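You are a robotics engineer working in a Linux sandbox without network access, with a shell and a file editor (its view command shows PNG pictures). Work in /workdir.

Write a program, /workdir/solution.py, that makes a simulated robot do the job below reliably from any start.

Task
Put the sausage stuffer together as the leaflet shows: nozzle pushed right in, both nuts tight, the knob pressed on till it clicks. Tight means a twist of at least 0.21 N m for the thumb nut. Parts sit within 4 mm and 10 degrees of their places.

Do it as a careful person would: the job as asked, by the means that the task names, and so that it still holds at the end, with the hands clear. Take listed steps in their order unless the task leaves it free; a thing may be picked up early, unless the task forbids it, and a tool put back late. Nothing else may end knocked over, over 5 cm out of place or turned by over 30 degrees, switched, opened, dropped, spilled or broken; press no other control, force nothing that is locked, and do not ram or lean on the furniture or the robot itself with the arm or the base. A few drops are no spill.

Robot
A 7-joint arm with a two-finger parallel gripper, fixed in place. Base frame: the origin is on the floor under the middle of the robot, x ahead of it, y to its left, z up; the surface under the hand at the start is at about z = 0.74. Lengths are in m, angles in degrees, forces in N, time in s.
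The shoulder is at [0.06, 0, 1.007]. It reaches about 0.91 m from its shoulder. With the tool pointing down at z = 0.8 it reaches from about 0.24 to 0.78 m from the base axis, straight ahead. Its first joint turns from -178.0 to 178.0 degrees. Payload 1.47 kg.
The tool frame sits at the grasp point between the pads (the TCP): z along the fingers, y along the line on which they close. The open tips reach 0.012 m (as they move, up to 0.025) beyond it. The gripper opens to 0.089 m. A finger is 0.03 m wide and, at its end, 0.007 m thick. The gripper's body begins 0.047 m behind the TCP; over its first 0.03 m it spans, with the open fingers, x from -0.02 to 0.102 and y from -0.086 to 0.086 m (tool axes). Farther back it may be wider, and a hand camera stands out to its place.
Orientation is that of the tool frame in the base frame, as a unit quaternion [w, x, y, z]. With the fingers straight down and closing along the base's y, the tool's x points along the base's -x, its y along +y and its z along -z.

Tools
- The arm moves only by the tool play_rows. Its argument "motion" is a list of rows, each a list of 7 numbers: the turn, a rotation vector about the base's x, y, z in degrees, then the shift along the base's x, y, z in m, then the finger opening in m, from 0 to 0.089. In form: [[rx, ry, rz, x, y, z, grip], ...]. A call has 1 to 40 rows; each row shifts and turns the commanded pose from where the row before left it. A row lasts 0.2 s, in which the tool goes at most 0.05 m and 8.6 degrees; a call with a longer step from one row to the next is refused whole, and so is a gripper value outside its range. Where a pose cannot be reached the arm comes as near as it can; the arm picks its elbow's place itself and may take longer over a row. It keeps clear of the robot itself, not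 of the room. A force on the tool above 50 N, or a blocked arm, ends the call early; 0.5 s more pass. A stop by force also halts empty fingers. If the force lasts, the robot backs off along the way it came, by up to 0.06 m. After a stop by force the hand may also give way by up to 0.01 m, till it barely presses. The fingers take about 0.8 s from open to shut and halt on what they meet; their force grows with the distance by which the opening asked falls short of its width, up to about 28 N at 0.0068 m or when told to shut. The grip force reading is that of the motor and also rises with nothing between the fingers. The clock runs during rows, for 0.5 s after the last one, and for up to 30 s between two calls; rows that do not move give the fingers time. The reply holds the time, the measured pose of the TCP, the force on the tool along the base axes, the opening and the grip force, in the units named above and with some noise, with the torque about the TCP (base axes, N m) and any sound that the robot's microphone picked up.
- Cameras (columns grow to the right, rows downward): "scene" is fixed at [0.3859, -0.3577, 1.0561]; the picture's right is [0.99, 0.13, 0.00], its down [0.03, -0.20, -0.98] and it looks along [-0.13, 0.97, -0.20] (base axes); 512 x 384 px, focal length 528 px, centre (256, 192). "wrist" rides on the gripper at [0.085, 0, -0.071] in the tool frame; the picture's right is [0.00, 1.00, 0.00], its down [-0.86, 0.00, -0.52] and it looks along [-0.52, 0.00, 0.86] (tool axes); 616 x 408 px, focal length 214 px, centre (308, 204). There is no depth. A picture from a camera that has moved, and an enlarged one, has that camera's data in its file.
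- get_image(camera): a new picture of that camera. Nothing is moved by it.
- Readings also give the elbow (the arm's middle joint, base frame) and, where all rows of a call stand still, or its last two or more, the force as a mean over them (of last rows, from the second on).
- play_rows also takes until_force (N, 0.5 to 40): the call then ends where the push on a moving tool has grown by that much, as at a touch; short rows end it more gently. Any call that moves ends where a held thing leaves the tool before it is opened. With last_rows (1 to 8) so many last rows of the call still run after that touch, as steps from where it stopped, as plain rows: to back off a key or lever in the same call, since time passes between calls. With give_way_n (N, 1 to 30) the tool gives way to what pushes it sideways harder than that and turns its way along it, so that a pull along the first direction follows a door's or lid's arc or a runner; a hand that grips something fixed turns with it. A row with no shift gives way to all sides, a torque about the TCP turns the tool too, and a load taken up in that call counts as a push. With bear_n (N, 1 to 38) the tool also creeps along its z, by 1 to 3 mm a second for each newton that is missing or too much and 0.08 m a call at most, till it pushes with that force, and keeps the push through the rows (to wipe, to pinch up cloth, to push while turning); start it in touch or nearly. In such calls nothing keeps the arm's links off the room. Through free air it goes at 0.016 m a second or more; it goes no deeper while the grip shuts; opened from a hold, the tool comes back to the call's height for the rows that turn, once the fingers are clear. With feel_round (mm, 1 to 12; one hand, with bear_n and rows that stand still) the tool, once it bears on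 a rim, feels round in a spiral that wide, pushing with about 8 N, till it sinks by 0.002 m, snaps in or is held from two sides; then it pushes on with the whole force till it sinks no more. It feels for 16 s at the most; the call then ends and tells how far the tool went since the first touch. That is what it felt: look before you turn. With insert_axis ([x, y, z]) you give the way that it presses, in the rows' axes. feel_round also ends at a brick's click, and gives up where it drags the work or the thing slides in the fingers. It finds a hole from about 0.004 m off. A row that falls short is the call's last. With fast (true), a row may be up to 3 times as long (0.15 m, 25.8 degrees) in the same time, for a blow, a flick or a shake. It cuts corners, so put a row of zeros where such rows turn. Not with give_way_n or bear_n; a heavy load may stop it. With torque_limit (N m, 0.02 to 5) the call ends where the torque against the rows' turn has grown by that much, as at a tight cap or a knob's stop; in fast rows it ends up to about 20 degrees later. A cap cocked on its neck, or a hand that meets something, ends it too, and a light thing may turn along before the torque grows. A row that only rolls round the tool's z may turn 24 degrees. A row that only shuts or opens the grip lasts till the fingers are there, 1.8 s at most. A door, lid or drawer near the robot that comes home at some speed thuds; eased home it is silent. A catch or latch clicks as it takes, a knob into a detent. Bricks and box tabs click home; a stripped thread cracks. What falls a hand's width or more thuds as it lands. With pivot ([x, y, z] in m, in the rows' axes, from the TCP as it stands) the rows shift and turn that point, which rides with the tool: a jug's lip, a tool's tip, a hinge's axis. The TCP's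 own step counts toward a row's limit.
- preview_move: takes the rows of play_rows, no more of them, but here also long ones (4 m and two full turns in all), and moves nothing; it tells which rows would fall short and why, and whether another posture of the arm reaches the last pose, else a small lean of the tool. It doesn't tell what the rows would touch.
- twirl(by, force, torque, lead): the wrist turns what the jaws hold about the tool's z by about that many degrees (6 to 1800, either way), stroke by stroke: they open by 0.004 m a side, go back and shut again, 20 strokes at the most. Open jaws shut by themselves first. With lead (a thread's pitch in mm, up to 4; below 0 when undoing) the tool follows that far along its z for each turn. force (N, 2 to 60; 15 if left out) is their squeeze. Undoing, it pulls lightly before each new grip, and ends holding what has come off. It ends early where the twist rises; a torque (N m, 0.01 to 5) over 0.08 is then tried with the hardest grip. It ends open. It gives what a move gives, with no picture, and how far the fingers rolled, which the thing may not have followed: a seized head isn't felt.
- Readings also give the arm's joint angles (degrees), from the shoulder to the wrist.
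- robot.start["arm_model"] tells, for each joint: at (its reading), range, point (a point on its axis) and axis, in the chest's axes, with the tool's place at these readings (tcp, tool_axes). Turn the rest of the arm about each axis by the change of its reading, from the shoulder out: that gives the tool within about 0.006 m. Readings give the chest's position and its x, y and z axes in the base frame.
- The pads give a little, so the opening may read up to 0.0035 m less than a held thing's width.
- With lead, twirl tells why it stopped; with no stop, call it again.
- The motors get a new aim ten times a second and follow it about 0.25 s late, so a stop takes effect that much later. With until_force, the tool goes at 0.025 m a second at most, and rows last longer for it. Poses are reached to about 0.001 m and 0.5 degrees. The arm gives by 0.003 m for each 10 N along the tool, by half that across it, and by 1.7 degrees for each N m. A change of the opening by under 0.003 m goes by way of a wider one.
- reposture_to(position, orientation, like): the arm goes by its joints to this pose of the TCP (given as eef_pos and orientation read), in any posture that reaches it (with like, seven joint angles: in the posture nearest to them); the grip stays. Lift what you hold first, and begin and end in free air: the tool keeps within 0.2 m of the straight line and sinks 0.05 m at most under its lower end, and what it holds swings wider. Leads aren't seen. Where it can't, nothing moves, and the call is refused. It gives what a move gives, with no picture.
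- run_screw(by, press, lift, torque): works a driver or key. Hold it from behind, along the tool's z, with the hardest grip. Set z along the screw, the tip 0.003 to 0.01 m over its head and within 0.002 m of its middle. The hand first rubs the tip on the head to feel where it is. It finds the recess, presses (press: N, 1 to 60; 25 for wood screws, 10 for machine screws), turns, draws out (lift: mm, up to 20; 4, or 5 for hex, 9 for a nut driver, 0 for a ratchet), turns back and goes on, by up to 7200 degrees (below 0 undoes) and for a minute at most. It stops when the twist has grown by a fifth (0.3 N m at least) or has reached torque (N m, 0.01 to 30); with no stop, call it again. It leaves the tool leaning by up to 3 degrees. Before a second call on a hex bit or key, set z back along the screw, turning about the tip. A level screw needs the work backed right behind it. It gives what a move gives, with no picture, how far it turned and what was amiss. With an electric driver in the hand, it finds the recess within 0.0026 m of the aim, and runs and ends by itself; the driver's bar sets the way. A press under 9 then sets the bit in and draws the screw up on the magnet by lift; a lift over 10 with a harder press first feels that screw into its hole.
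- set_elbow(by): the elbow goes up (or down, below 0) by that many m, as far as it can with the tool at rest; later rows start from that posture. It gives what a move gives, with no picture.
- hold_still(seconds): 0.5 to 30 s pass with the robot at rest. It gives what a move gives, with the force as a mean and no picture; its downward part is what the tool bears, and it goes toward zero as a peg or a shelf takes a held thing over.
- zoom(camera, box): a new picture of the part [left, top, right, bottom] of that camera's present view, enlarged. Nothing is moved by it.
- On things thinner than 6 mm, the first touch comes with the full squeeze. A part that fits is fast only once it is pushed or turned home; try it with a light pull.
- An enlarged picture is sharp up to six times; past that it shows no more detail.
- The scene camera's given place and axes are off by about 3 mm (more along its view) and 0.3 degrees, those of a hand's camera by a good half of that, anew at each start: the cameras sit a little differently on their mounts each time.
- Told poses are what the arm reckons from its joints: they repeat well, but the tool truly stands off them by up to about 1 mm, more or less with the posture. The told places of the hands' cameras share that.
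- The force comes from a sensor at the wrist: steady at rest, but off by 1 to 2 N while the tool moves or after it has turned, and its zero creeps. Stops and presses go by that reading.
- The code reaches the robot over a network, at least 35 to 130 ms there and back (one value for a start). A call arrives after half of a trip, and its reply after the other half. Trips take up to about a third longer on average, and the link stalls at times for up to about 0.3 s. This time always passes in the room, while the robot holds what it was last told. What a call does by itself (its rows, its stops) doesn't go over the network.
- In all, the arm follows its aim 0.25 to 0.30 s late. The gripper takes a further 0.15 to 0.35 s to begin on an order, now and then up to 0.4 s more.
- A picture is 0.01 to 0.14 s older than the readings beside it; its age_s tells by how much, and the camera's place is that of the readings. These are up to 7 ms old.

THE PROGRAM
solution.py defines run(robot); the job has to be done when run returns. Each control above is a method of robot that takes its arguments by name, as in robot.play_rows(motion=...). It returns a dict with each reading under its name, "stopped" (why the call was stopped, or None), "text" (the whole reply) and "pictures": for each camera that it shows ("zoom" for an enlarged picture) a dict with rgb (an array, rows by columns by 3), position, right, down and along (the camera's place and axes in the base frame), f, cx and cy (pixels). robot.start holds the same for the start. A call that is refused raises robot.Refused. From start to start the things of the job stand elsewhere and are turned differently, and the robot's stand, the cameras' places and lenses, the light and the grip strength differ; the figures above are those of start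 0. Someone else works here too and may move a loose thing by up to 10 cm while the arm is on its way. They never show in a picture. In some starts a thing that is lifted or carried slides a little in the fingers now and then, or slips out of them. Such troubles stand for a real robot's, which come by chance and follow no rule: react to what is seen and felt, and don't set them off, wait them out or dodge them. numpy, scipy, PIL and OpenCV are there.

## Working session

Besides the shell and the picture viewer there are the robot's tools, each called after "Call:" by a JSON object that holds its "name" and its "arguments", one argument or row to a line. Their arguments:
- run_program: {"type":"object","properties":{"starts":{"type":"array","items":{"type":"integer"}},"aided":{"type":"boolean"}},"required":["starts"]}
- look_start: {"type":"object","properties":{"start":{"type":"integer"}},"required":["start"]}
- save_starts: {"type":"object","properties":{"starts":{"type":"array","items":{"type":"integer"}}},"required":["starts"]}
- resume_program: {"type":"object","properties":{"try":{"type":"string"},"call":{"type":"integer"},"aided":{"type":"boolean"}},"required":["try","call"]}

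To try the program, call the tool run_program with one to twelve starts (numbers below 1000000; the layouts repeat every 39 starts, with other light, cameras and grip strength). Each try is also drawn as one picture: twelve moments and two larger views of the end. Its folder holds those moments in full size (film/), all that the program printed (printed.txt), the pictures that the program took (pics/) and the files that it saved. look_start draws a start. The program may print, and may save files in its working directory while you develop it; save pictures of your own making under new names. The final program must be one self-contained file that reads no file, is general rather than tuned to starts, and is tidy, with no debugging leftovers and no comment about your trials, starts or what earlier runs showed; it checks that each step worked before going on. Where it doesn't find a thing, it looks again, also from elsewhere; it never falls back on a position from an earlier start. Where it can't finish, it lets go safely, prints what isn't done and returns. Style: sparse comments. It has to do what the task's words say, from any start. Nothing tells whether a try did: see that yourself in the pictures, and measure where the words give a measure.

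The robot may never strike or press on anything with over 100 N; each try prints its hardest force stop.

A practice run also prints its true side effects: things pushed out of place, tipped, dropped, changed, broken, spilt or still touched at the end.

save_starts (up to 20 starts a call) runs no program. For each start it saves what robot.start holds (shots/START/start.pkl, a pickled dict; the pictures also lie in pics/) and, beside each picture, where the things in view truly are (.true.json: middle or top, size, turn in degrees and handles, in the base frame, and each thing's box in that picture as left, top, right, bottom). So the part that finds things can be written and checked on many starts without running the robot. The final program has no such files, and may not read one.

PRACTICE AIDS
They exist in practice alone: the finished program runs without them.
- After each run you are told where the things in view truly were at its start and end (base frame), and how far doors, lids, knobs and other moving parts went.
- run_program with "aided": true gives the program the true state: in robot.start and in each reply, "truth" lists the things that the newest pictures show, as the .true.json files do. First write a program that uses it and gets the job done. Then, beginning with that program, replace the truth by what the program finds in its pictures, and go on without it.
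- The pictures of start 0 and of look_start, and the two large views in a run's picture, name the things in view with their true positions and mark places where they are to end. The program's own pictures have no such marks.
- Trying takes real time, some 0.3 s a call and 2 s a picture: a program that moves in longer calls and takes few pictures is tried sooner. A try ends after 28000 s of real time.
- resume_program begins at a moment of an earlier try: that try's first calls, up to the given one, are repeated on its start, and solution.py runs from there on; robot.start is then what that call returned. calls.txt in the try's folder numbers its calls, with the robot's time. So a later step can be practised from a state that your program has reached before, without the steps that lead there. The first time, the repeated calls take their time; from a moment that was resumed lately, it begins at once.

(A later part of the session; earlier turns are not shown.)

```bash
cd /workdir; cat src/b_vision.py src/c_arm.py
```

```text
# ---------------------------------------------------------------- pictures

FINE = (3 * MM, 1.5 * MM, 0.8 * MM)
COARSE = (7 * MM, *FINE)


def ramp(value, zero, one):
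    return np.clip((value - zero) / (one - zero), 0, 1)


class View:
    """One picture with its camera. mount is the correction to the camera's told pose."""
    BINS = 8

    def __init__(self, picture, mount, hand):
        self.rgb = picture['rgb'].astype(np.float32)
        self.told = shift(picture['position'])
        axes = np.c_[picture['right'], picture['down'], picture['along']]
        self.told[:3, :3] = Rotation.from_matrix(axes).as_matrix()
        self.mount, self.hand = mount, hand
        self.f, self.middle = picture['f'], np.array([picture['cx'], picture['cy']])
        self.size = np.array(self.rgb.shape[1::-1])
        red, green, blue = cv2.blur(self.rgb, (5, 5)).transpose(2, 0, 1)
        board = (blue > 1.6 * red + 5) & (blue > 1.15 * green)
        self.rgb /= np.percentile(blue[board], 60) if board.mean() > 0.02 else 140
        self._levels, self._maps = {}, {}

    @property
    def pose(self):
        return self.told @ self.mount

    @property
    def eye(self):
        return self.pose[:3, 3]

    def project(self, points):
        local = apply(inverse(self.pose), points)
        depth = np.maximum(local[..., 2], 1e-3)
        return self.middle + self.f * local[..., :2] / depth[..., None], depth

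    def on_plane(self, pixels, height):
        rays = np.c_[(pixels - self.middle) / self.f, np.ones(len(pixels))] @ self.pose[:3, :3].T
        return self.eye + rays * ((height - self.eye[2]) / np.minimum(rays[:, 2:], -1e-3))

    def shows(self, points, others):
        """Which points lie in the picture, clear of the hand and the other things."""
        pixels, _ = self.project(points)
        seen = ((pixels > 3) & (pixels < self.size - 3)).all(1)
        if seen.any():
            middle = points[seen].mean(0)
            extent = np.linalg.norm(points[seen] - middle, axis=1).max()
            way = self.eye - middle
            for other in [self.hand, *others]:
                share = np.clip((other.centre - middle) @ way / (way @ way), 0, 1)
                if np.linalg.norm(middle + share * way - other.centre) < other.radius + extent:
                    margin = 0.7 * MM if other is self.hand else -0.1 * MM
                    seen[seen] = ~blocked(other.solids, points[seen], self.eye, margin)
        return seen

    def level(self, grain, depth):
        """The number of halvings after which a pixel is about grain wide at this depth."""
        return int(np.clip(np.round(np.log2(grain * self.f / depth)), 0, 4))

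    def image(self, level):
        if level not in self._levels:
            small = cv2.resize(self.rgb, None, fx=0.5 ** level, fy=0.5 ** level, interpolation=cv2.INTER_AREA)
            self._levels[level] = cv2.GaussianBlur(small, (0, 0), 0.7)
        return self._levels[level]

    def maps(self, level):
        """Per pixel, from 0 to 1: an edge in each of BINS directions, then each colour."""
        if level not in self._maps:
            image = self.image(level)
            gx, gy = (cv2.Sobel(np.sqrt(image + 0.02), cv2.CV_32F, *order) / 8 for order in ((1, 0), (0, 1)))
            slopes = [np.linalg.norm(gx * np.cos(a) + gy * np.sin(a), axis=2)
                      for a in np.arange(self.BINS, dtype=np.float32) * np.pi / self.BINS]
            steepest = cv2.dilate(np.max(slopes, 0), np.ones((5, 5)))
            edges = [ramp(slopes[i] - slopes[i - self.BINS // 2], 0.004, 0.022) * ramp(slopes[i] / (steepest + 1e-6), 0.15, 0.6)
                     for i in range(self.BINS)]
            r, g, b = image.transpose(2, 0, 1)
            top, low = image.max(2), image.min(2)
            red = ramp((r - np.maximum(g, b)) / (top + 0.1), 0.1, 0.28)
            yellow = ramp((np.minimum(r, g) - b) / (top + 0.1), 0.14, 0.3) * ramp(g / (r + 0.01), 0.45, 0.6)
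            blue = ramp((b - r) / (top + 0.1), 0.25, 0.42)
            plain = (1 - red) * (1 - yellow) * (1 - blue)
            colours = [red * (1 - yellow), yellow, plain * ramp(top, 0.95, 0.72), plain * ramp(low, 0.45, 0.75),
                       0.6 + 0.4 * plain, blue]
            self._maps[level] = np.array(edges + colours, np.float32)
        return self._maps[level]

    def read(self, level, layers, points):
        maps = self.maps(level)
        pixels = (self.project(points)[0] * 0.5 ** level).astype(int)
        return maps[layers, pixels[..., 1].clip(0, maps.shape[1] - 1), pixels[..., 0].clip(0, maps.shape[2] - 1)]

    def edge_points(self, shape, pose, others, contours=False, most=900):
        """The shape's visible edge points, their normals in the picture, and the share in view."""
        rows = shape.outline(apply(inverse(pose), self.eye))
        rows = thin(rows[rows[:, 6] > 0] if contours else rows, most)
        points, tangents = apply(pose, rows[:, :3]), rows[:, 3:6] @ pose[:3, :3].T
        seen = self.shows(points, others)
        points, tangents = points[seen], tangents[seen]
        along = unit(self.project(points + tangents * 1e-4)[0] - self.project(points)[0])
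        return points, along[:, ::-1] * [1, -1], seen.sum() / max(len(seen), 1)

    def edge_offsets(self, points, normals, reach):
        """How far along its normal the picture's edge lies from each point, and how clear it is."""
        pixels, depth = self.project(points)
        level = self.level(reach / 5, np.median(depth))
        step = np.maximum(reach / 5 * self.f / depth * 0.5 ** level, 0.45)
        steps = np.arange(-8, 9)
        line = pixels[:, None] * 0.5 ** level - 0.5 + (normals * step[:, None])[:, None] * steps[:, None]
        aside = (normals[:, ::-1] * [1, -1] * step[:, None])[:, None]
        profile = sum(cv2.remap(self.image(level), (line + k * aside).astype(np.float32), None, cv2.INTER_LINEAR,
                                borderMode=cv2.BORDER_REPLICATE) for k in (-1.5, 0, 1.5)) / 3
        profile = np.sqrt(profile + 0.02)
        slope = np.linalg.norm(profile[:, 2:] - profile[:, :-2], axis=2) / (2 * step[:, None])
        left, here, right = slope[:, :-2], slope[:, 1:-1], slope[:, 2:]
        merit = np.sqrt(here) * np.exp(-(steps[2:-2] / 6) ** 2) * ((here >= left) & (here > right))
        best = np.arange(len(points)), merit.argmax(1)
        fine = 0.5 * (left[best] - right[best]) / np.minimum(left[best] - 2 * here[best] + right[best], -1e-9)
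        offset = (steps[2:-2][best[1]] + fine.clip(-1, 1)) * step * 2 ** level * depth / self.f
        return offset, ramp(here[best], 0.004, 0.025) * (merit[best] > 0)


def likeness(shape, pose, views, others, grain, shifts=np.zeros((1, 3)), most=90):
    """How well the pictures show the shape at each shift from pose (0 to 1), and how much is in view."""
    total, weight, best_share = np.zeros(len(shifts)), 0, 0
    for view in views:
        points, normals, share = view.edge_points(shape, pose, others, True, most)
        face = shape.face(apply(inverse(pose), view.eye), 50)
        spots = apply(pose, face[:, :3])
        seen = view.shows(spots, others)
        if len(points) < 6 or seen.sum() < 2:
            continue
        depth = np.median(view.project(points)[1])
        level = view.level(max(grain, 0.006 * depth), depth)
        bins = np.round(bearing(normals) / 180 * View.BINS).astype(int) % View.BINS
        edges = view.read(level, bins, points + shifts[:, None]).mean(1)
        colours = view.read(level, View.BINS + face[seen, 3].astype(int), spots[seen] + shifts[:, None]).mean(1)
        total += share * edges * colours
        weight += share
        best_share = max(best_share, share)
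    return total / max(weight, 1e-9), best_share


def fit(thing, views, others, slack, reaches=FINE, axes=np.eye(3), riders=(), calibrate=False):
    """Moves the thing, and the riders with it, onto its edges in the pictures.

    slack: how far it may be off, as turns (degrees) about and shifts along the three axes.
    With calibrate, the mount of the pictures' camera is fitted too.
    """
    slack = np.r_[np.radians(slack[:3]), slack[3:], np.array([0.004] * 3 + [0.002] * 3) * calibrate]
    group, moved = [thing, *riders], np.zeros(12)
    for reach in np.repeat(reaches, 2):
        rows, offsets, weights = [], [], []
        for view, member in product(views, group):
            hiders = [other for other in {*others, *group} if other is not member]
            points, normals, _ = view.edge_points(member.shape, member.pose, hiders)
            if len(points) < 6:
                continue
            offset, clear = view.edge_offsets(points, normals, reach)
            local = apply(inverse(view.pose), points)
            push = np.c_[normals, -(normals * local[:, :2]).sum(1) / local[:, 2]]
            world = push @ view.pose[:3, :3].T
            rows.append(np.c_[np.cross(points - thing.centre, world) @ axes, world @ axes, -np.cross(local, push), -push])
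            offsets.append(offset)
            weights.append(clear / (0.6 * MM + local[:, 2] / view.f) ** 2)
        if not rows:
            return
        rows, offsets, weights = np.concatenate(rows) * slack, np.concatenate(offsets), np.concatenate(weights)
        step = np.zeros(12)
        for _ in range(5):
            weighted = rows.T * weights / (1 + ((offsets - rows @ step) / (reach / 3)) ** 2)
            step = np.linalg.solve(weighted @ rows + np.eye(12), weighted @ offsets - moved)
        moved += step
        spin, slide, camera_spin, camera_slide = (step * slack).reshape(4, 3)
        motion = shift(axes @ slide) @ turn(np.degrees(axes @ spin), thing.centre)
        for member in group:
            member.pose = motion @ member.pose
        if calibrate:
            views[0].mount[:] = views[0].mount @ shift(camera_slide) @ turn(np.degrees(camera_spin))


class Imprint:
    """The edges of a held part just where a picture showed them, by which to follow it if it slides."""

    def __init__(self, part, view):
        points, normals, _ = view.edge_points(part.shape, part.pose, [])
        across = normals @ view.pose[:3, :2].T
        for reach in FINE[1:]:
            offsets, clear = view.edge_offsets(points, normals, reach)
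            points = points + across * offsets[:, None]
        tangents = np.cross(across, view.pose[:3, 2]) @ part.pose[:3, :3]
        self.rows = np.c_[apply(inverse(part.pose), points), tangents, clear][clear > 0.6]
        self.bounds, self.solids = part.shape.bounds, part.shape.solids

    def outline(self, _eye):
        return self.rows

    def support(self, pose, view):
        """The share of the edges that the picture shows at this pose."""
        points, normals, _ = view.edge_points(self, pose, [])
        if len(points) < 6:
            return 0
        offsets, clear = view.edge_offsets(points, normals, FINE[-1])
        near = abs(offsets) < 0.2 * MM + 0.0012 * view.project(points)[1]
        return np.average(near & (clear > 0.2), weights=normals[:, 1] ** 2 + 0.05)

    def track(self, pose, view):
        """The part's pose, changed only if the picture clearly shows it elsewhere, and the support for it."""
        best = self.support(pose, view), pose
        if best[0] < 0.6:
            needed, tool = best[0] + 0.2, view.hand.pose
            for drop, spin in product((0, 3, -3, 6, 10, 15), (0, 8, -8)):
                guess = Thing('held', self, shift(-Z * drop * MM) @ turn(tool[:3, 1] * spin, tool[:3, 3]) @ pose)
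                fit(guess, [view], [], (1, 6, 1, 3 * MM, 0.4 * MM, 4 * MM), axes=tool[:3, :3])
                support = self.support(guess.pose, view)
                if support > max(needed, best[0] + 0.02):
                    best = support, guess.pose
        return best[1], best[0]


# ---------------------------------------------------------------- the arm

SHOULDER = np.array([0.06, 0, 1.007])
UPPER_ARM, FOREARM, WRIST_OFFSET, HAND_LENGTH = 0.2977, 0.3512, 0.076, 0.247
WIDE_OPEN = 0.088


class Failure(Exception):
    """The job cannot be finished."""


class Upset(Exception):
    """A step went wrong in a way that a new look and a new try may mend."""


def tool_pose(position, azimuth, lean=0):
    """Fingers down, camera side toward azimuth, finger tips swung toward that side by lean."""
    azimuth, lean = np.broadcast_arrays(azimuth, lean)
    angles = np.stack([azimuth, -lean, np.full(lean.shape, 180)], -1)
    pose = np.tile(np.eye(4), lean.shape + (1, 1))
    rotations = Rotation.from_euler('ZYX', angles.reshape(-1, 3), degrees=True)
    pose[..., :3, :3] = rotations.as_matrix().reshape(lean.shape + (3, 3))
    pose[..., :3, 3] = position
    return pose


def heading(azimuth):
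    return np.stack([np.cos(np.radians(azimuth)), np.sin(np.radians(azimuth)), 0 * azimuth], -1)


def station(pose):
    """A tool pose as seen from the shoulder: radius, bearing, height, camera side, lean."""
    arm = pose[..., :3, 3] - SHOULDER
    azimuth = bearing(pose[..., :3, 1]) + 90
    lean = np.degrees(np.arctan2((pose[..., :3, 2] * heading(azimuth)).sum(-1), -pose[..., 2, 2]))
    return np.stack([np.hypot(arm[..., 0], arm[..., 1]), bearing(arm), pose[..., 2, 3],
                     wrap(azimuth - bearing(arm)), lean], -1)


def at_station(stations):
    radius, direction, height, side, lean = np.moveaxis(stations, -1, 0)
    position = SHOULDER * [1, 1, 0] + heading(direction) * radius[..., None] + Z * height[..., None]
    return tool_pose(position, direction + side, lean)


def posture(pose):
    """Joint angles with the elbow straight up, and a strain that passes 1 where that posture fails."""
    def about(axis, a, b):
        return np.degrees(np.arctan2((np.cross(a, b) * axis).sum(-1), (a * b).sum(-1)))

    fingers = pose[..., :3, 2]
    flange = pose[..., :3, 3] - HAND_LENGTH * fingers - SHOULDER
    offset = unit(flange * [1, 1, 0])
    for _ in range(6):
        wrist = flange - WRIST_OFFSET * offset
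        span, flat = np.linalg.norm(wrist, axis=-1), np.hypot(wrist[..., 0], wrist[..., 1])
        rise = np.degrees(np.arctan2(wrist[..., 2], flat))
        at_wrist, at_shoulder = (np.degrees(np.arccos(np.clip((a * a + span ** 2 - b * b) / (2 * a * span), -1, 1)))
                                 for a, b in ((FOREARM, UPPER_ARM), (UPPER_ARM, FOREARM)))
        pitch = np.radians(rise - at_wrist - 12.75)[..., None]
        forearm = heading(bearing(wrist)) * np.cos(pitch) + Z * np.sin(pitch)
        hinge = unit(np.cross(forearm, fingers))
        offset = np.cross(fingers, hinge)
    q2 = 90 - rise - at_shoulder - 10.15
    q5 = about(forearm, heading(bearing(wrist) + 90), hinge)
    q6 = angle_between(forearm, fingers)
    q7 = about(fingers, offset, pose[..., :3, 0])
    joints = np.stack([bearing(wrist), q2, 0 * q2, at_wrist + at_shoulder + 22.9, q5, q6, q7], -1)
    camera = pose[..., :3, 3] + pose[..., :3, :3] @ np.array([0.1, 0, -0.07]) - SHOULDER
    limits = [(span - 0.60) / 0.043, (0.19 - span) / 0.05, (0.16 - flat) / 0.05, (24 - q6) / 12, (abs(q5) - 60) / 35,
              (abs(q7) - 150) / 28, (0.16 - np.hypot(camera[..., 0], camera[..., 1])) / 0.06]
    return joints, np.maximum(np.max(limits, 0), 0)


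class Arm:
    """Moves the robot and takes its pictures."""

    def __init__(self, robot):
        self.robot = robot
        self.reading = robot.start
        self.aim, self.opening = self.pose, WIDE_OPEN
        self.mounts = {'wrist': np.eye(4), 'scene': np.eye(4)}
        self.first_views = {name: self.view(robot.start['pictures'][name], name) for name in self.mounts}
        self.camera_in_hand = inverse(self.pose) @ self.first_views['wrist'].told

    @property
    def pose(self):
        pose = shift(self.reading['eef_pos'])
        pose[:3, :3] = Rotation.from_quat(np.roll(self.reading['orientation'], -1)).as_matrix()
        return pose

    @property
    def width(self):
        return self.reading['grip_width']

    def view(self, picture, camera):
        return View(picture, self.mounts[camera], hand_at(self.pose, self.width))

    def look(self, points=None, camera='wrist'):
        """A new picture, enlarged round the points if any are given."""
        if points is None:
            return self.view(self.robot.get_image(camera=camera)['pictures'][camera], camera)
        whole = self.first_views[camera]
        if camera == 'wrist':
            points = apply(whole.told @ inverse(self.pose @ self.camera_in_hand), points)
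        pixels = whole.project(points)[0].clip(0, whole.size)
        low, high = pixels.min(0) - 8, pixels.max(0) + 8
        half = whole.size / 2 * np.clip(((high - low) / whole.size).max(), 1 / 6, 1)
        middle = ((low + high) / 2).clip(half, whole.size - half)
        box = np.r_[middle - half, middle + half].clip(0, np.tile(whole.size, 2))
        return self.view(self.robot.zoom(camera=camera, box=box.tolist())['pictures']['zoom'], camera)

    def call(self, control, **arguments):
        self.reading = getattr(self.robot, control)(**arguments)
        stopped = self.reading['stopped'] or ''
        fell_short = 'out of reach' in self.reading['text']
        if stopped or fell_short or control != 'play_rows' or 'bear_n' in arguments:
            self.aim = self.pose
        if 'left the tool' in stopped:
            raise Upset('the part slipped out of the fingers')
        if 'passed its limit' in stopped or 'blocked' in stopped:
            raise Upset(stopped)
        return bool(stopped) or fell_short

    def play(self, steps, **options):
        """Plays steps (turn and shift); True if they were cut short."""
        rows = [[*map(float, step), float(self.opening)] for step in steps]
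        return any(self.call('play_rows', motion=rows[i:i + 40], **options) for i in range(0, len(rows), 40))

    def follow(self, poses, stride=0.035, rest=0, **options):
        steps = []
        for pose in poses:
            spin, slide = difference(self.aim, pose)
            count = int(max(np.linalg.norm(slide) / stride, np.linalg.norm(spin) / 8.3)) + 1
            steps += [np.r_[spin, slide] / count] * count
            self.aim = pose
        return self.play(steps + [np.zeros(6)] * rest, **options)

    def move(self, pose, stride=0.035):
        self.follow([pose], stride)

    def nudge(self, by, stride=0.035):
        self.move(shift(by) @ self.aim, stride)

    def place_exactly(self, pose):
        self.follow([pose], 0.015, rest=1)
        for _ in range(2):
            spin, slide = difference(self.pose, pose)
            if 0.3 * MM < np.linalg.norm(slide) < 5 * MM:
                self.play([np.r_[0, 0, 0, slide], np.zeros(6)])

    def feel(self, pose, force, stride=0.004):
        """Goes toward pose until it meets something; True if it did."""
        return self.follow([pose], stride, until_force=force)

    def grip(self, opening):
        self.opening = min(opening, WIDE_OPEN)
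        self.play([np.zeros(6)])

    def repose(self, pose):
        """Goes to pose by the joints, ending with the elbow up."""
        quaternion = np.roll(Rotation.from_matrix(pose[:3, :3]).as_quat(), 1)
        self.call('reposture_to', position=pose[:3, 3].tolist(), orientation=quaternion.tolist(),
                  like=posture(pose)[0].tolist())
        self.aim = pose
```

```bash
cd /workdir; cat src/d_bench.py src/e_plan.py
```

```text
# ---------------------------------------------------------------- what is on the bench

HINT, FOUND, CERTAIN = 0.25, 0.42, 0.68
TILE = 0.08
ON_BENCH = (0, 0, 6, 6 * MM, 6 * MM, 0)
ANY_WAY = (8, 8, 8, 6 * MM, 6 * MM, 6 * MM)


class Part(Thing):
    """A piece of the stuffer.

    width and held: its size across, and the stretch of its z axis, where the fingers hold it (mm).
    tilts: the slopes of its z axis on which it can rest, the usual one first.
    spins: the turns about its z axis that look different; bulk: what stays the same through them.
    """

    def __init__(self, name, shape, colour, width=0, held=(0, 0), tilts=(0,), spins=(0,), bulk=None, oblong=False):
        super().__init__(name, shape)
        self.bulk = bulk or shape
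        self.colour, self.width, self.held = colour, width * MM, np.array(held) * MM
        self.tilts, self.spins, self.oblong = tilts, spins, oblong
        self.grain = np.clip(self.radius / 14, 2.5 * MM, 6 * MM)
        self.seat = None
        self.views = []

    @property
    def tilt(self):
        return angle_between(self.pose[:3, 2], Z)

    @property
    def resting_tilt(self):
        return min(self.tilts, key=lambda tilt: abs(tilt - self.tilt))

    @property
    def level(self):
        return abs(self.pose[2, 2]) > 0.995

    def rotations(self, tilt):
        if tilt % 180 == 0:
            azimuths = np.arange(0, 180, 7.5) if self.oblong else [0]
        else:
            azimuths = np.arange(0, 360, 10 if self.radius > 0.03 else 20)
        return [turn(Z * azimuth) @ turn(X * tilt) for azimuth in azimuths]


class Bench:
    """The board and the parts, as last seen."""

    def __init__(self):
        self.board, self.cradle = Thing('board', BOARD), Thing('cradle', CRADLE)
        self.frame = Part('frame', FRAME, RED, spins=(0, 180), oblong=True)
        self.barrel = Part('barrel', BARREL, STEEL, 57.6, (70, 110), (0, 90), range(0, 360, 6), TUBE)
        self.nozzle = Part('nozzle', NOZZLE, WHITE, 19, (34, 64), (90,))
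        self.piston = Part('piston', PISTON, WHITE, 12, (112, 152), (0, 97))
        self.crossbar = Part('crossbar', CROSSBAR, RED, 30, (0, 13), oblong=True)
        self.nuts = [Part(name, NUT, BLACK, 30, (7.5, 18), (0, 90, 47, 180))
                     for name in ('first nut', 'second nut')]
        self.ring = Part('stop ring', RING, YELLOW, 24, (0, 18), (0, 90))
        self.knob = Part('knob', KNOB, WHITE, 42, (18, 28), (0, 59, 180, 90))
        self.parts = [self.frame, self.crossbar, self.barrel, self.piston, self.nozzle, self.knob, self.ring, *self.nuts]

    def others(self, *skipped):
        return [part for part in (*self.parts, self.cradle) if part.pose is not None and part not in skipped]

    def loose(self, *skipped):
        return [part for part in self.parts[1:] if part.pose is not None and not part.seat and part not in skipped]

    def ground(self, points, margin=0):
        """The height of the table, the board or the leaflet that leans behind it, under each point."""
        x, y, _ = np.moveaxis(apply(inverse(self.board.pose), points), -1, 0)
        height = np.where((abs(x) < 0.44 + margin) & (abs(y) < 0.15 + margin), BOARD_TOP, TABLE_TOP)
        leaflet = np.minimum(TABLE_TOP + 1.4 * (y + margin - 0.165), 1.01)
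        return np.where(abs(x) < 0.3 + margin, np.maximum(height, leaflet), height)

    def rise(self, bodies, obstacles, aside, under):
        """How far the bodies must go up to stand clear above the ground and the obstacles."""
        points = np.concatenate([body.points for body in bodies])
        need = (self.ground(points, min(aside, under)) + under - points[:, 2]).max()
        cloud = np.concatenate([points[:0]] + [thing.points for thing in obstacles])
        cloud = cloud[((cloud > points.min(0) - aside - 0.03) & (cloud < points.max(0) + [aside, aside, 1])).all(1)]
        solids = np.concatenate([body.solids for body in bodies])
        margins = aside * np.hypot(solids[..., :1], solids[..., 1:2]) + under * abs(solids[..., 2:3])
        enter, leave = crossing(solids, cloud, Z, margins)
        return np.max(-enter[enter < leave], initial=need)

    def find_board(self, views):
        """Finds the board as the rectangle of its size that takes in the most blue."""
        cell, count = 0.01, 240
        x, y = (np.indices((count, count))[::-1] - count // 2) * cell
        spots = np.c_[x.ravel(), y.ravel(), np.full(x.size, BOARD_TOP)]
        blue, seen = np.zeros((2, len(spots)), bool)
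        for view in views:
            shown = view.shows(spots, [])
            blue |= shown & (view.read(1, View.BINS + BLUE, spots) > 0.8)
            seen |= shown
        evidence = (1.3 * blue - 0.3 * seen).reshape(x.shape)
        best = 0.08 / cell ** 2, None
        for angle in range(0, 180, 2):
            rotation = cv2.getRotationMatrix2D((count // 2, count // 2), angle, 1)
            merit = cv2.boxFilter(cv2.warpAffine(evidence, rotation, x.shape), -1, (89, 31), normalize=False)
            _, top, _, corner = cv2.minMaxLoc(merit)
            if top > best[0]:
                best = top, turn(Z * angle) @ shift([*(np.array(corner) - count // 2) * cell, BOARD_TOP])
        if best[1] is None:
            return False
        self.board.pose = best[1] @ turn(Z * 180 * (best[1][:3, 1] @ best[1][:3, 3] < 0))
        fit(self.board, views, self.others(), (0, 0, 3, 0.03, 0.03, 0), (30 * MM, 15 * MM, 6 * MM, 3 * MM))
        return True

    def tiles(self, part, views):
        """The middles of the squares of the bench that show the part's colour, the likeliest first."""
        count = round(TILE / (4 * MM))
        x, y = np.meshgrid((np.arange(13 * count) + 0.5) / count - 6.5, (np.arange(5 * count) + 0.5) / count - 2.5)
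        height = 0.07 if part.colour == STEEL else 0.014
        spots = apply(self.board.pose, np.c_[x.ravel() * TILE, y.ravel() * TILE, np.full(x.size, height)])
        total, seen_by = np.zeros(len(spots)), np.full(len(spots), 0.2)
        others = [other for other in self.others(part) if other is not self.cradle and other.colour == part.colour]
        for view in views:
            seen = np.concatenate([view.shows(row, others) for row in np.array_split(spots, len(x))])
            level = view.level(4 * MM, np.linalg.norm(view.eye - self.board.centre))
            colour = view.read(level, View.BINS + part.colour, spots)
            total += seen * (ramp(colour, 0.6, 1) if part.colour == STEEL else colour)
            seen_by += seen
        share = cv2.blur((total / seen_by).reshape(x.shape), (3, 3))
        size = int(np.sort(np.ptp(part.shape.points, axis=0))[1] / (4 * MM)) + 4
        merit = share - 0.7 * cv2.morphologyEx(share, cv2.MORPH_OPEN, np.ones((size, size)))
        merit = merit.reshape(5, count, 13, count).max((1, 3)).ravel()
        middles = spots.reshape(5, count, 13, count, 3).mean((1, 3)).reshape(-1, 3)
        return [middles[i] for i in np.argsort(-merit) if merit[i] > 0.1]

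    def score(self, part, views, pose=None, grain=1.5 * MM):
        scores, share = likeness(part.shape, part.pose if pose is None else pose, views, self.others(part), grain)
        return scores[0], share

    def sharpen(self, part, views, level):
        """Fits a roughly placed part to the pictures; level keeps it standing on what is under it."""
        others = self.others(part)
        slack = ON_BENCH if level else ANY_WAY
        bulk = Thing(part.name, part.bulk, part.pose)
        fit(bulk, views, others, slack, (2 * part.grain, part.grain, 1.5 * MM))
        poses = [bulk.pose @ turn(Z * spin) for spin in part.spins]
        part.pose = max(poses, key=lambda pose: len(poses) > 1 and
                        likeness(part.shape, pose, views, others, 1.5 * MM, most=600)[0][0])
        fit(part, views, others, slack)

    def overlaps(self, part):
        points = thin(part.points, 200)
        for other in self.others(part):
            if np.linalg.norm(other.centre - part.centre) < other.radius + part.radius:
                depth = (other.solids[..., :3] @ points.T + other.solids[..., 3:]).max(1).min(0)
                if (depth < 1 * MM).mean() > 0.35:
                    return True
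        return False

    def plausible(self, part):
        """Whether the part, as placed, rests on the table or the board and clear of the others."""
        x, y, _ = apply(inverse(self.board.pose), part.centre)
        sunk = (np.minimum(self.ground(part.points, -4 * MM), BOARD_TOP) - part.points[:, 2]).max()
        return abs(x) < 0.46 and -0.175 < y < 0.19 and abs(sunk) < 8 * MM and not self.overlaps(part)

    def match(self, part, views, spot, span, tilts):
        """The best score and pose for the part in a square round the spot, resting at one of the tilts."""
        steps = np.linspace(-span / 2, span / 2, int(span / part.grain) + 2)
        spots = spot + np.array([(x, y, 0) for x in steps for y in steps]) @ self.board.pose[:3, :3].T
        spots[:, 2] = np.minimum(self.ground(spots), BOARD_TOP)
        spot = spots.mean(0)
        views = [view for view in views if view.shows(thin(spots, 20), []).any()]
        others, guesses, found = self.others(part), [], [(0, None)]
        for tilt in tilts:
            for rotation in part.rotations(tilt):
                pose = rotation @ shift(-part.bulk.bounds[0])
                pose = shift(spot - Z * apply(pose, part.bulk.edges[:, 0])[:, 2].min()) @ pose
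                scores, _ = likeness(part.bulk, pose, views, others, part.grain, spots - spot, 50)
                peaks = scores == cv2.dilate(scores.reshape(len(steps), -1), np.ones((3, 3))).ravel()
                guesses += [(scores[i], tilt, shift(spots[i] - spot) @ pose) for i in np.nonzero(peaks & (scores > HINT))[0]]
        guesses.sort(key=lambda guess: -guess[0])
        for rough, tilt, pose in [guess for tilt in tilts for guess in [g for g in guesses if g[1] == tilt][:3]]:
            if rough > 0.7 * guesses[0][0]:
                part.pose = pose
                self.sharpen(part, views, tilt % 180 == 0)
                if self.plausible(part):
                    score, share = self.score(part, views)
                    odd = int(tilt != part.tilts[0]) + int(self.ground(part.centre) != BOARD_TOP)
                    found.append((score * ramp(share, 0.15, 0.6) - 0.05 * odd, part.pose))
        part.pose = None
        return max(found, key=lambda entry: entry[0])

    def search(self, part, views):
        """Scores and poses at which the pictures may show the part, the best first."""
        part.pose = None
        spots, found = self.tiles(part, views), [(0, None)]
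        for tilt, enough in zip(part.tilts, (CERTAIN, FOUND, FOUND, FOUND)):
            for spot in spots:
                if max(score for score, _ in found) < enough:
                    found.append(self.match(part, views, spot, TILE, (tilt,)))
        return sorted((entry for entry in found if entry[0] > HINT), key=lambda entry: -entry[0])


# ---------------------------------------------------------------- planning

CRUISE = 0.975
LEANS = (0, 10, -10, 20, -20, 30, -30, 45, -45, 60, -60)
ANY_TURN = tuple(range(0, 360, 15))


class Seat(NamedTuple):
    """Where a part goes: its pose on a base, how deep it slides in along its z, and equally good turns."""
    base: Thing
    offset: np.ndarray
    depth: float = 0
    turns: tuple = ANY_TURN

    @property
    def pose(self):
        return self.base.pose @ self.offset

    def turned(self, spin):
        return self._replace(offset=turn(Z * spin, self.offset[:3, 3]) @ self.offset, turns=(0,))


class Plan(NamedTuple):
    pick: np.ndarray
    place: np.ndarray
    seat: Seat
    opening: float


def facing(pose):
    """The bearing of a standing part's x axis or of a lying part's z axis."""
    return np.where(abs(pose[..., 2, 2]) > 0.95, bearing(pose[..., :3, 0]), bearing(pose[..., :3, 2]))


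def raised(pose, by):
    return shift(Z * by) @ pose


class Planner:
    """Chooses grips and routes that keep the hand and its load clear of everything on the bench."""

    def __init__(self, bench):
        self.bench = bench

    def route(self, start, goal, opening, load=None, hold=None, lowest=0):
        """Tool poses from start to goal, no higher than need be; None if the arm cannot do it."""
        ends = station(start), station(goal)
        sweep = ends[1] - ends[0]
        length = np.linalg.norm(difference(start, goal)[1][:2])
        count = int(max(length / 0.02, abs(sweep[1] + sweep[3]) / 8, abs(sweep[4]) / 6)) + 2
        stations = np.linspace(*ends, count)
        obstacles = self.bench.others(load)
        short = length < 0.012 and abs(sweep[1] + sweep[3]) < 8 and abs(sweep[4]) < 8
        for margin, floor in ((0.028, lowest), (0.028, 0), (0.014, 0), (0.007, 0)):
            heights = np.maximum(min(ends[0][2], ends[1][2]), floor) + np.zeros(count)
            heights[[0, -1]] = np.maximum(heights[[0, -1]], stations[[0, -1], 2])
            for i, pose in enumerate(at_station(stations)):
                bodies = [hand_at(pose, opening)] + ([Thing('load', load.shape, pose @ hold)] if load else [])
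                heights[i] = max(heights[i], pose[2, 3] + self.bench.rise(bodies, obstacles, margin, margin))
            apart = abs(np.arange(count)[:, None] - np.arange(count))
            heights = (heights - 0.025 * np.maximum(apart - 1, 0)).max(1)
            heights = np.minimum(np.maximum.accumulate(heights), np.maximum.accumulate(heights[::-1])[::-1])
            poses = at_station(np.c_[stations[:, :2], heights, stations[:, 3:]])
            if short or posture(poses)[1].max() < 1:
                return [goal] if short else [*poses, goal]
        return None

    def hover(self, part, pick, opening):
        """The pose over the pick with the finger tips just above the part."""
        return raised(pick, part.points[:, 2].max() + 0.02 - hand_at(pick, opening).points[:, 2].min())

    def grips(self, part, tilt):
        """Ways to take the part that let it be set down at the tilt, as (tool pose, lean there, cost)."""
        axis, upright = part.pose[:3, 2], abs(part.pose[2, 2]) > 0.95
        azimuths = ANY_TURN if upright and not part.oblong else facing(part.pose) + np.array([0, 180])
        line = apply(part.pose, np.outer(np.linspace(*part.held, 12), Z))
        corners = hand_shape(round(part.width / MM)).edges[:, 0]
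        reach = finger_reach(part.width)
        for azimuth in azimuths:
            slope = np.degrees(np.arctan2(axis @ heading(azimuth), axis[2]))
            for swung in {wrap(slope - tilt), wrap(slope + tilt)}:
                turned = turn(heading(azimuth - 90) * swung)[:3, :3]
                new_up = Z @ turned
                for lean in LEANS:
                    if abs(lean + swung) > 62 or abs(lean) > 30 and abs(swung) < 15:
                        continue
                    for along in (0,) if upright or part.name == 'nozzle' else (0, 5 * MM, -5 * MM, 10 * MM, -10 * MM):
                        pose = tool_pose(line.mean(0) + axis * along, azimuth, lean) @ shift(Z * (0.02 - reach))
                        if abs(swung) > 15:
                            low = (part.points @ new_up).min() - (apply(pose, corners) @ new_up).min()
                            pose = shift(new_up * max(low + 2 * MM, 0)) @ pose
                        points = apply(pose, corners)
                        pose = raised(pose, max((self.bench.ground(points, 2 * MM) + 2.5 * MM - points[:, 2]).max(), 0))
                        x, _, z = apply(inverse(pose), line).T
                        covered = ((abs(x) < 0.014) & (z < reach - 1.5 * MM)).mean() * np.ptp(part.held)
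                        if covered > 4.5 * MM:
                            yield pose, lean + swung, 2 * ramp(covered, 10 * MM, 4 * MM) + 20 * abs(along)

    def room(self, tools, width, obstacles, load=None):
        """The cost of how near the open hand comes to the obstacles, and the opening to use."""
        for cost, spare, margin in ((0, 20, 12), (0.5, 16, 7), (1.5, 10, 3)):
            opening = min(width + spare * MM, WIDE_OPEN)
            if all(self.bench.rise([hand_at(tool, opening)], obstacles, margin * MM, 0.5 * MM) <= 0 for tool in tools) \
                    and (load is None or self.bench.rise([hand_at(tools[0], opening)], [load], MM, 0.5 * MM) <= 0):
                return cost, opening
        return np.inf, None

    def plan(self, part, seats, tool, holding=False, skipped=()):
        """The best way to bring the part to one of the seats, or None. tool: where the hand is now."""
        if not seats:
            return None
        tilt = angle_between(seats[0].pose[:3, 2], Z)
        if holding:
            slope = np.degrees(np.arctan2(part.pose[:3, 2] @ heading(station(tool)[[1, 3]].sum()), part.pose[2, 2]))
            grips = [(tool, station(tool)[4] + min(slope - tilt, slope + tilt, key=abs), 0)]
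        else:
            grips = list(self.grips(part, tilt))
        if not grips:
            return None
        picks, leans, costs = (np.array(column) for column in zip(*grips))
        holds = inverse(picks) @ part.pose
        hovers = np.array([self.hover(part, pick, part.width) for pick in picks])
        strain = np.maximum(posture(picks)[1], posture(hovers)[1]) * (not holding)
        costs = costs + np.where(strain < 1, 2 * strain ** 2, np.inf) + 0.03 * (abs(station(picks)[:, 4]) + abs(leans))
        costs += 0.001 * (abs(station(picks)[:, 3] - station(tool)[3]) + 1.5 * abs(station(picks)[:, 3]))
        if part.name == 'barrel':
            costs += 2 * ramp(angle_between(picks[:, :3, 0] * [1, 1, 0], -part.pose[:3, 1]), 90, 150)

        spots = [seat.turned(spin) for seat in seats for spin in seat.turns]
        targets = np.array([spot.pose for spot in spots])
        azimuths = facing(targets) - facing(tool_pose(np.zeros(3), 0, leans) @ holds)[:, None]
        places = tool_pose(np.zeros(3), azimuths, leans[:, None])
        places[..., :3, 3] = targets[:, :3, 3] - (places @ holds[:, None])[..., :3, 3]
        entries = places.copy()
        entries[..., :3, 3] += targets[:, :3, 2] * (seats[0].depth + 0.015) if seats[0].depth else Z * 0.015
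        strain = np.maximum(posture(places)[1], posture(entries)[1])
        costs = costs[:, None] + np.where(strain < 1, 2 * strain ** 2, np.inf)
        costs += 0.001 * (abs(station(places)[..., 3] - station(picks)[:, 3:4]) + abs(station(places)[..., 3]))
        costs += np.linalg.norm(targets[:, :3, 3] - part.centre, axis=1)

        obstacles = self.bench.others(part, *skipped)
        loose = self.bench.loose(part, *skipped) if seats[0].depth else obstacles
        at_pick, best, best_cost, tests, routes = {}, None, np.inf, 0, 0
        for i, j in zip(*np.unravel_index(np.argsort(costs, axis=None), costs.shape)):
            if costs[i, j] >= best_cost or tests > 500 or routes > 25:
                break
            if i not in at_pick:
                at_pick[i] = (0, part.width) if holding else self.room([picks[i]], part.width, obstacles, part)
            cost, opening = costs[i, j] + at_pick[i][0], at_pick[i][1]
            if cost >= best_cost:
                continue
            tests += 1
            cost += self.room([places[i, j], entries[i, j]], part.width, obstacles)[0]
            loads = [Thing('load', part.shape, pose @ holds[i]) for pose in (places[i, j], entries[i, j])]
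            if cost >= best_cost or self.bench.rise(loads, loose, 8 * MM, -2 * MM) > 0:
                continue
            routes += 1
            if skipped or self.route(picks[i], entries[i, j], part.width, part, holds[i]):
                best, best_cost = Plan(picks[i], places[i, j], spots[j], opening), cost
        return best

    def corridor(self):
        """Points along the way by which the nozzle comes in."""
        return apply(self.bench.frame.pose, np.outer(np.linspace(0.05, 0.165, 12), -Y))

    def parking(self, part, tilt, avoid=()):
        """Free seats on the board for the part at the given tilt."""
        board, rotation = self.bench.board, turn(X * tilt)
        outline = apply(rotation, part.shape.points)
        extent = np.hypot(outline[:, 0], outline[:, 1]).max() if tilt == 0 or part.radius < 0.04 else 0.06
        taken = np.concatenate([self.corridor(), *(thing.points[::3] for thing in (*self.bench.others(part), *avoid))])
        choices = []
        for x in np.arange(-0.39, 0.4, 0.03):
            for y in np.arange(-0.09, 0.1, 0.03):
                spot = apply(board.pose, np.array([x, y, 0]))
                gap = np.linalg.norm((taken - spot)[:, :2], axis=1).min() - extent
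                radius = np.linalg.norm((spot - SHOULDER)[:2])
                if gap > 0.02 and abs(y) + extent < 0.15:
                    cost = np.linalg.norm(spot - part.centre) + 8 * max(0.07 - gap, 0) + 3 * max(abs(radius - 0.45) - 0.09, 0)
                    choices.append((cost, x, y))
        return [Seat(board, shift([x, y, -outline[:, 2].min()]) @ rotation) for _, x, y in sorted(choices)[:12:2]]

    def stages(self, part, seats, tool):
        """Seats on the board from which the part, left the way up that it is, can be brought to the seats."""
        now, found = part.pose, []
        for seat, spin in product(self.parking(part, part.resting_tilt)[:3], range(0, 360, 30)):
            part.pose = seat.turned(spin).pose
            if len(found) < 8 and self.plan(part, seats, tool, skipped=self.bench.loose()):
                found.append(seat.turned(spin))
        part.pose = now
        return found

    def within_grasp(self, part, obstacles):
        return any(posture(pose)[1] < 1 and self.room([pose], part.width, obstacles)[0] < 1
                   for pose, _, _ in self.grips(part, part.resting_tilt))

    def lookout(self, point, height, side, lean=0):
        """A pose over the point, or as near to that as the arm comes with ease."""
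        radius, direction = station(tool_pose(point, 0))[:2]
        detours = sorted(np.arange(-0.4, 0.3, 0.02), key=abs)
        poses = at_station(np.array([(radius + detour, direction, height, side, lean) for detour in detours]))
        return poses[np.argmax(posture(poses)[1] < 0.6)]
```

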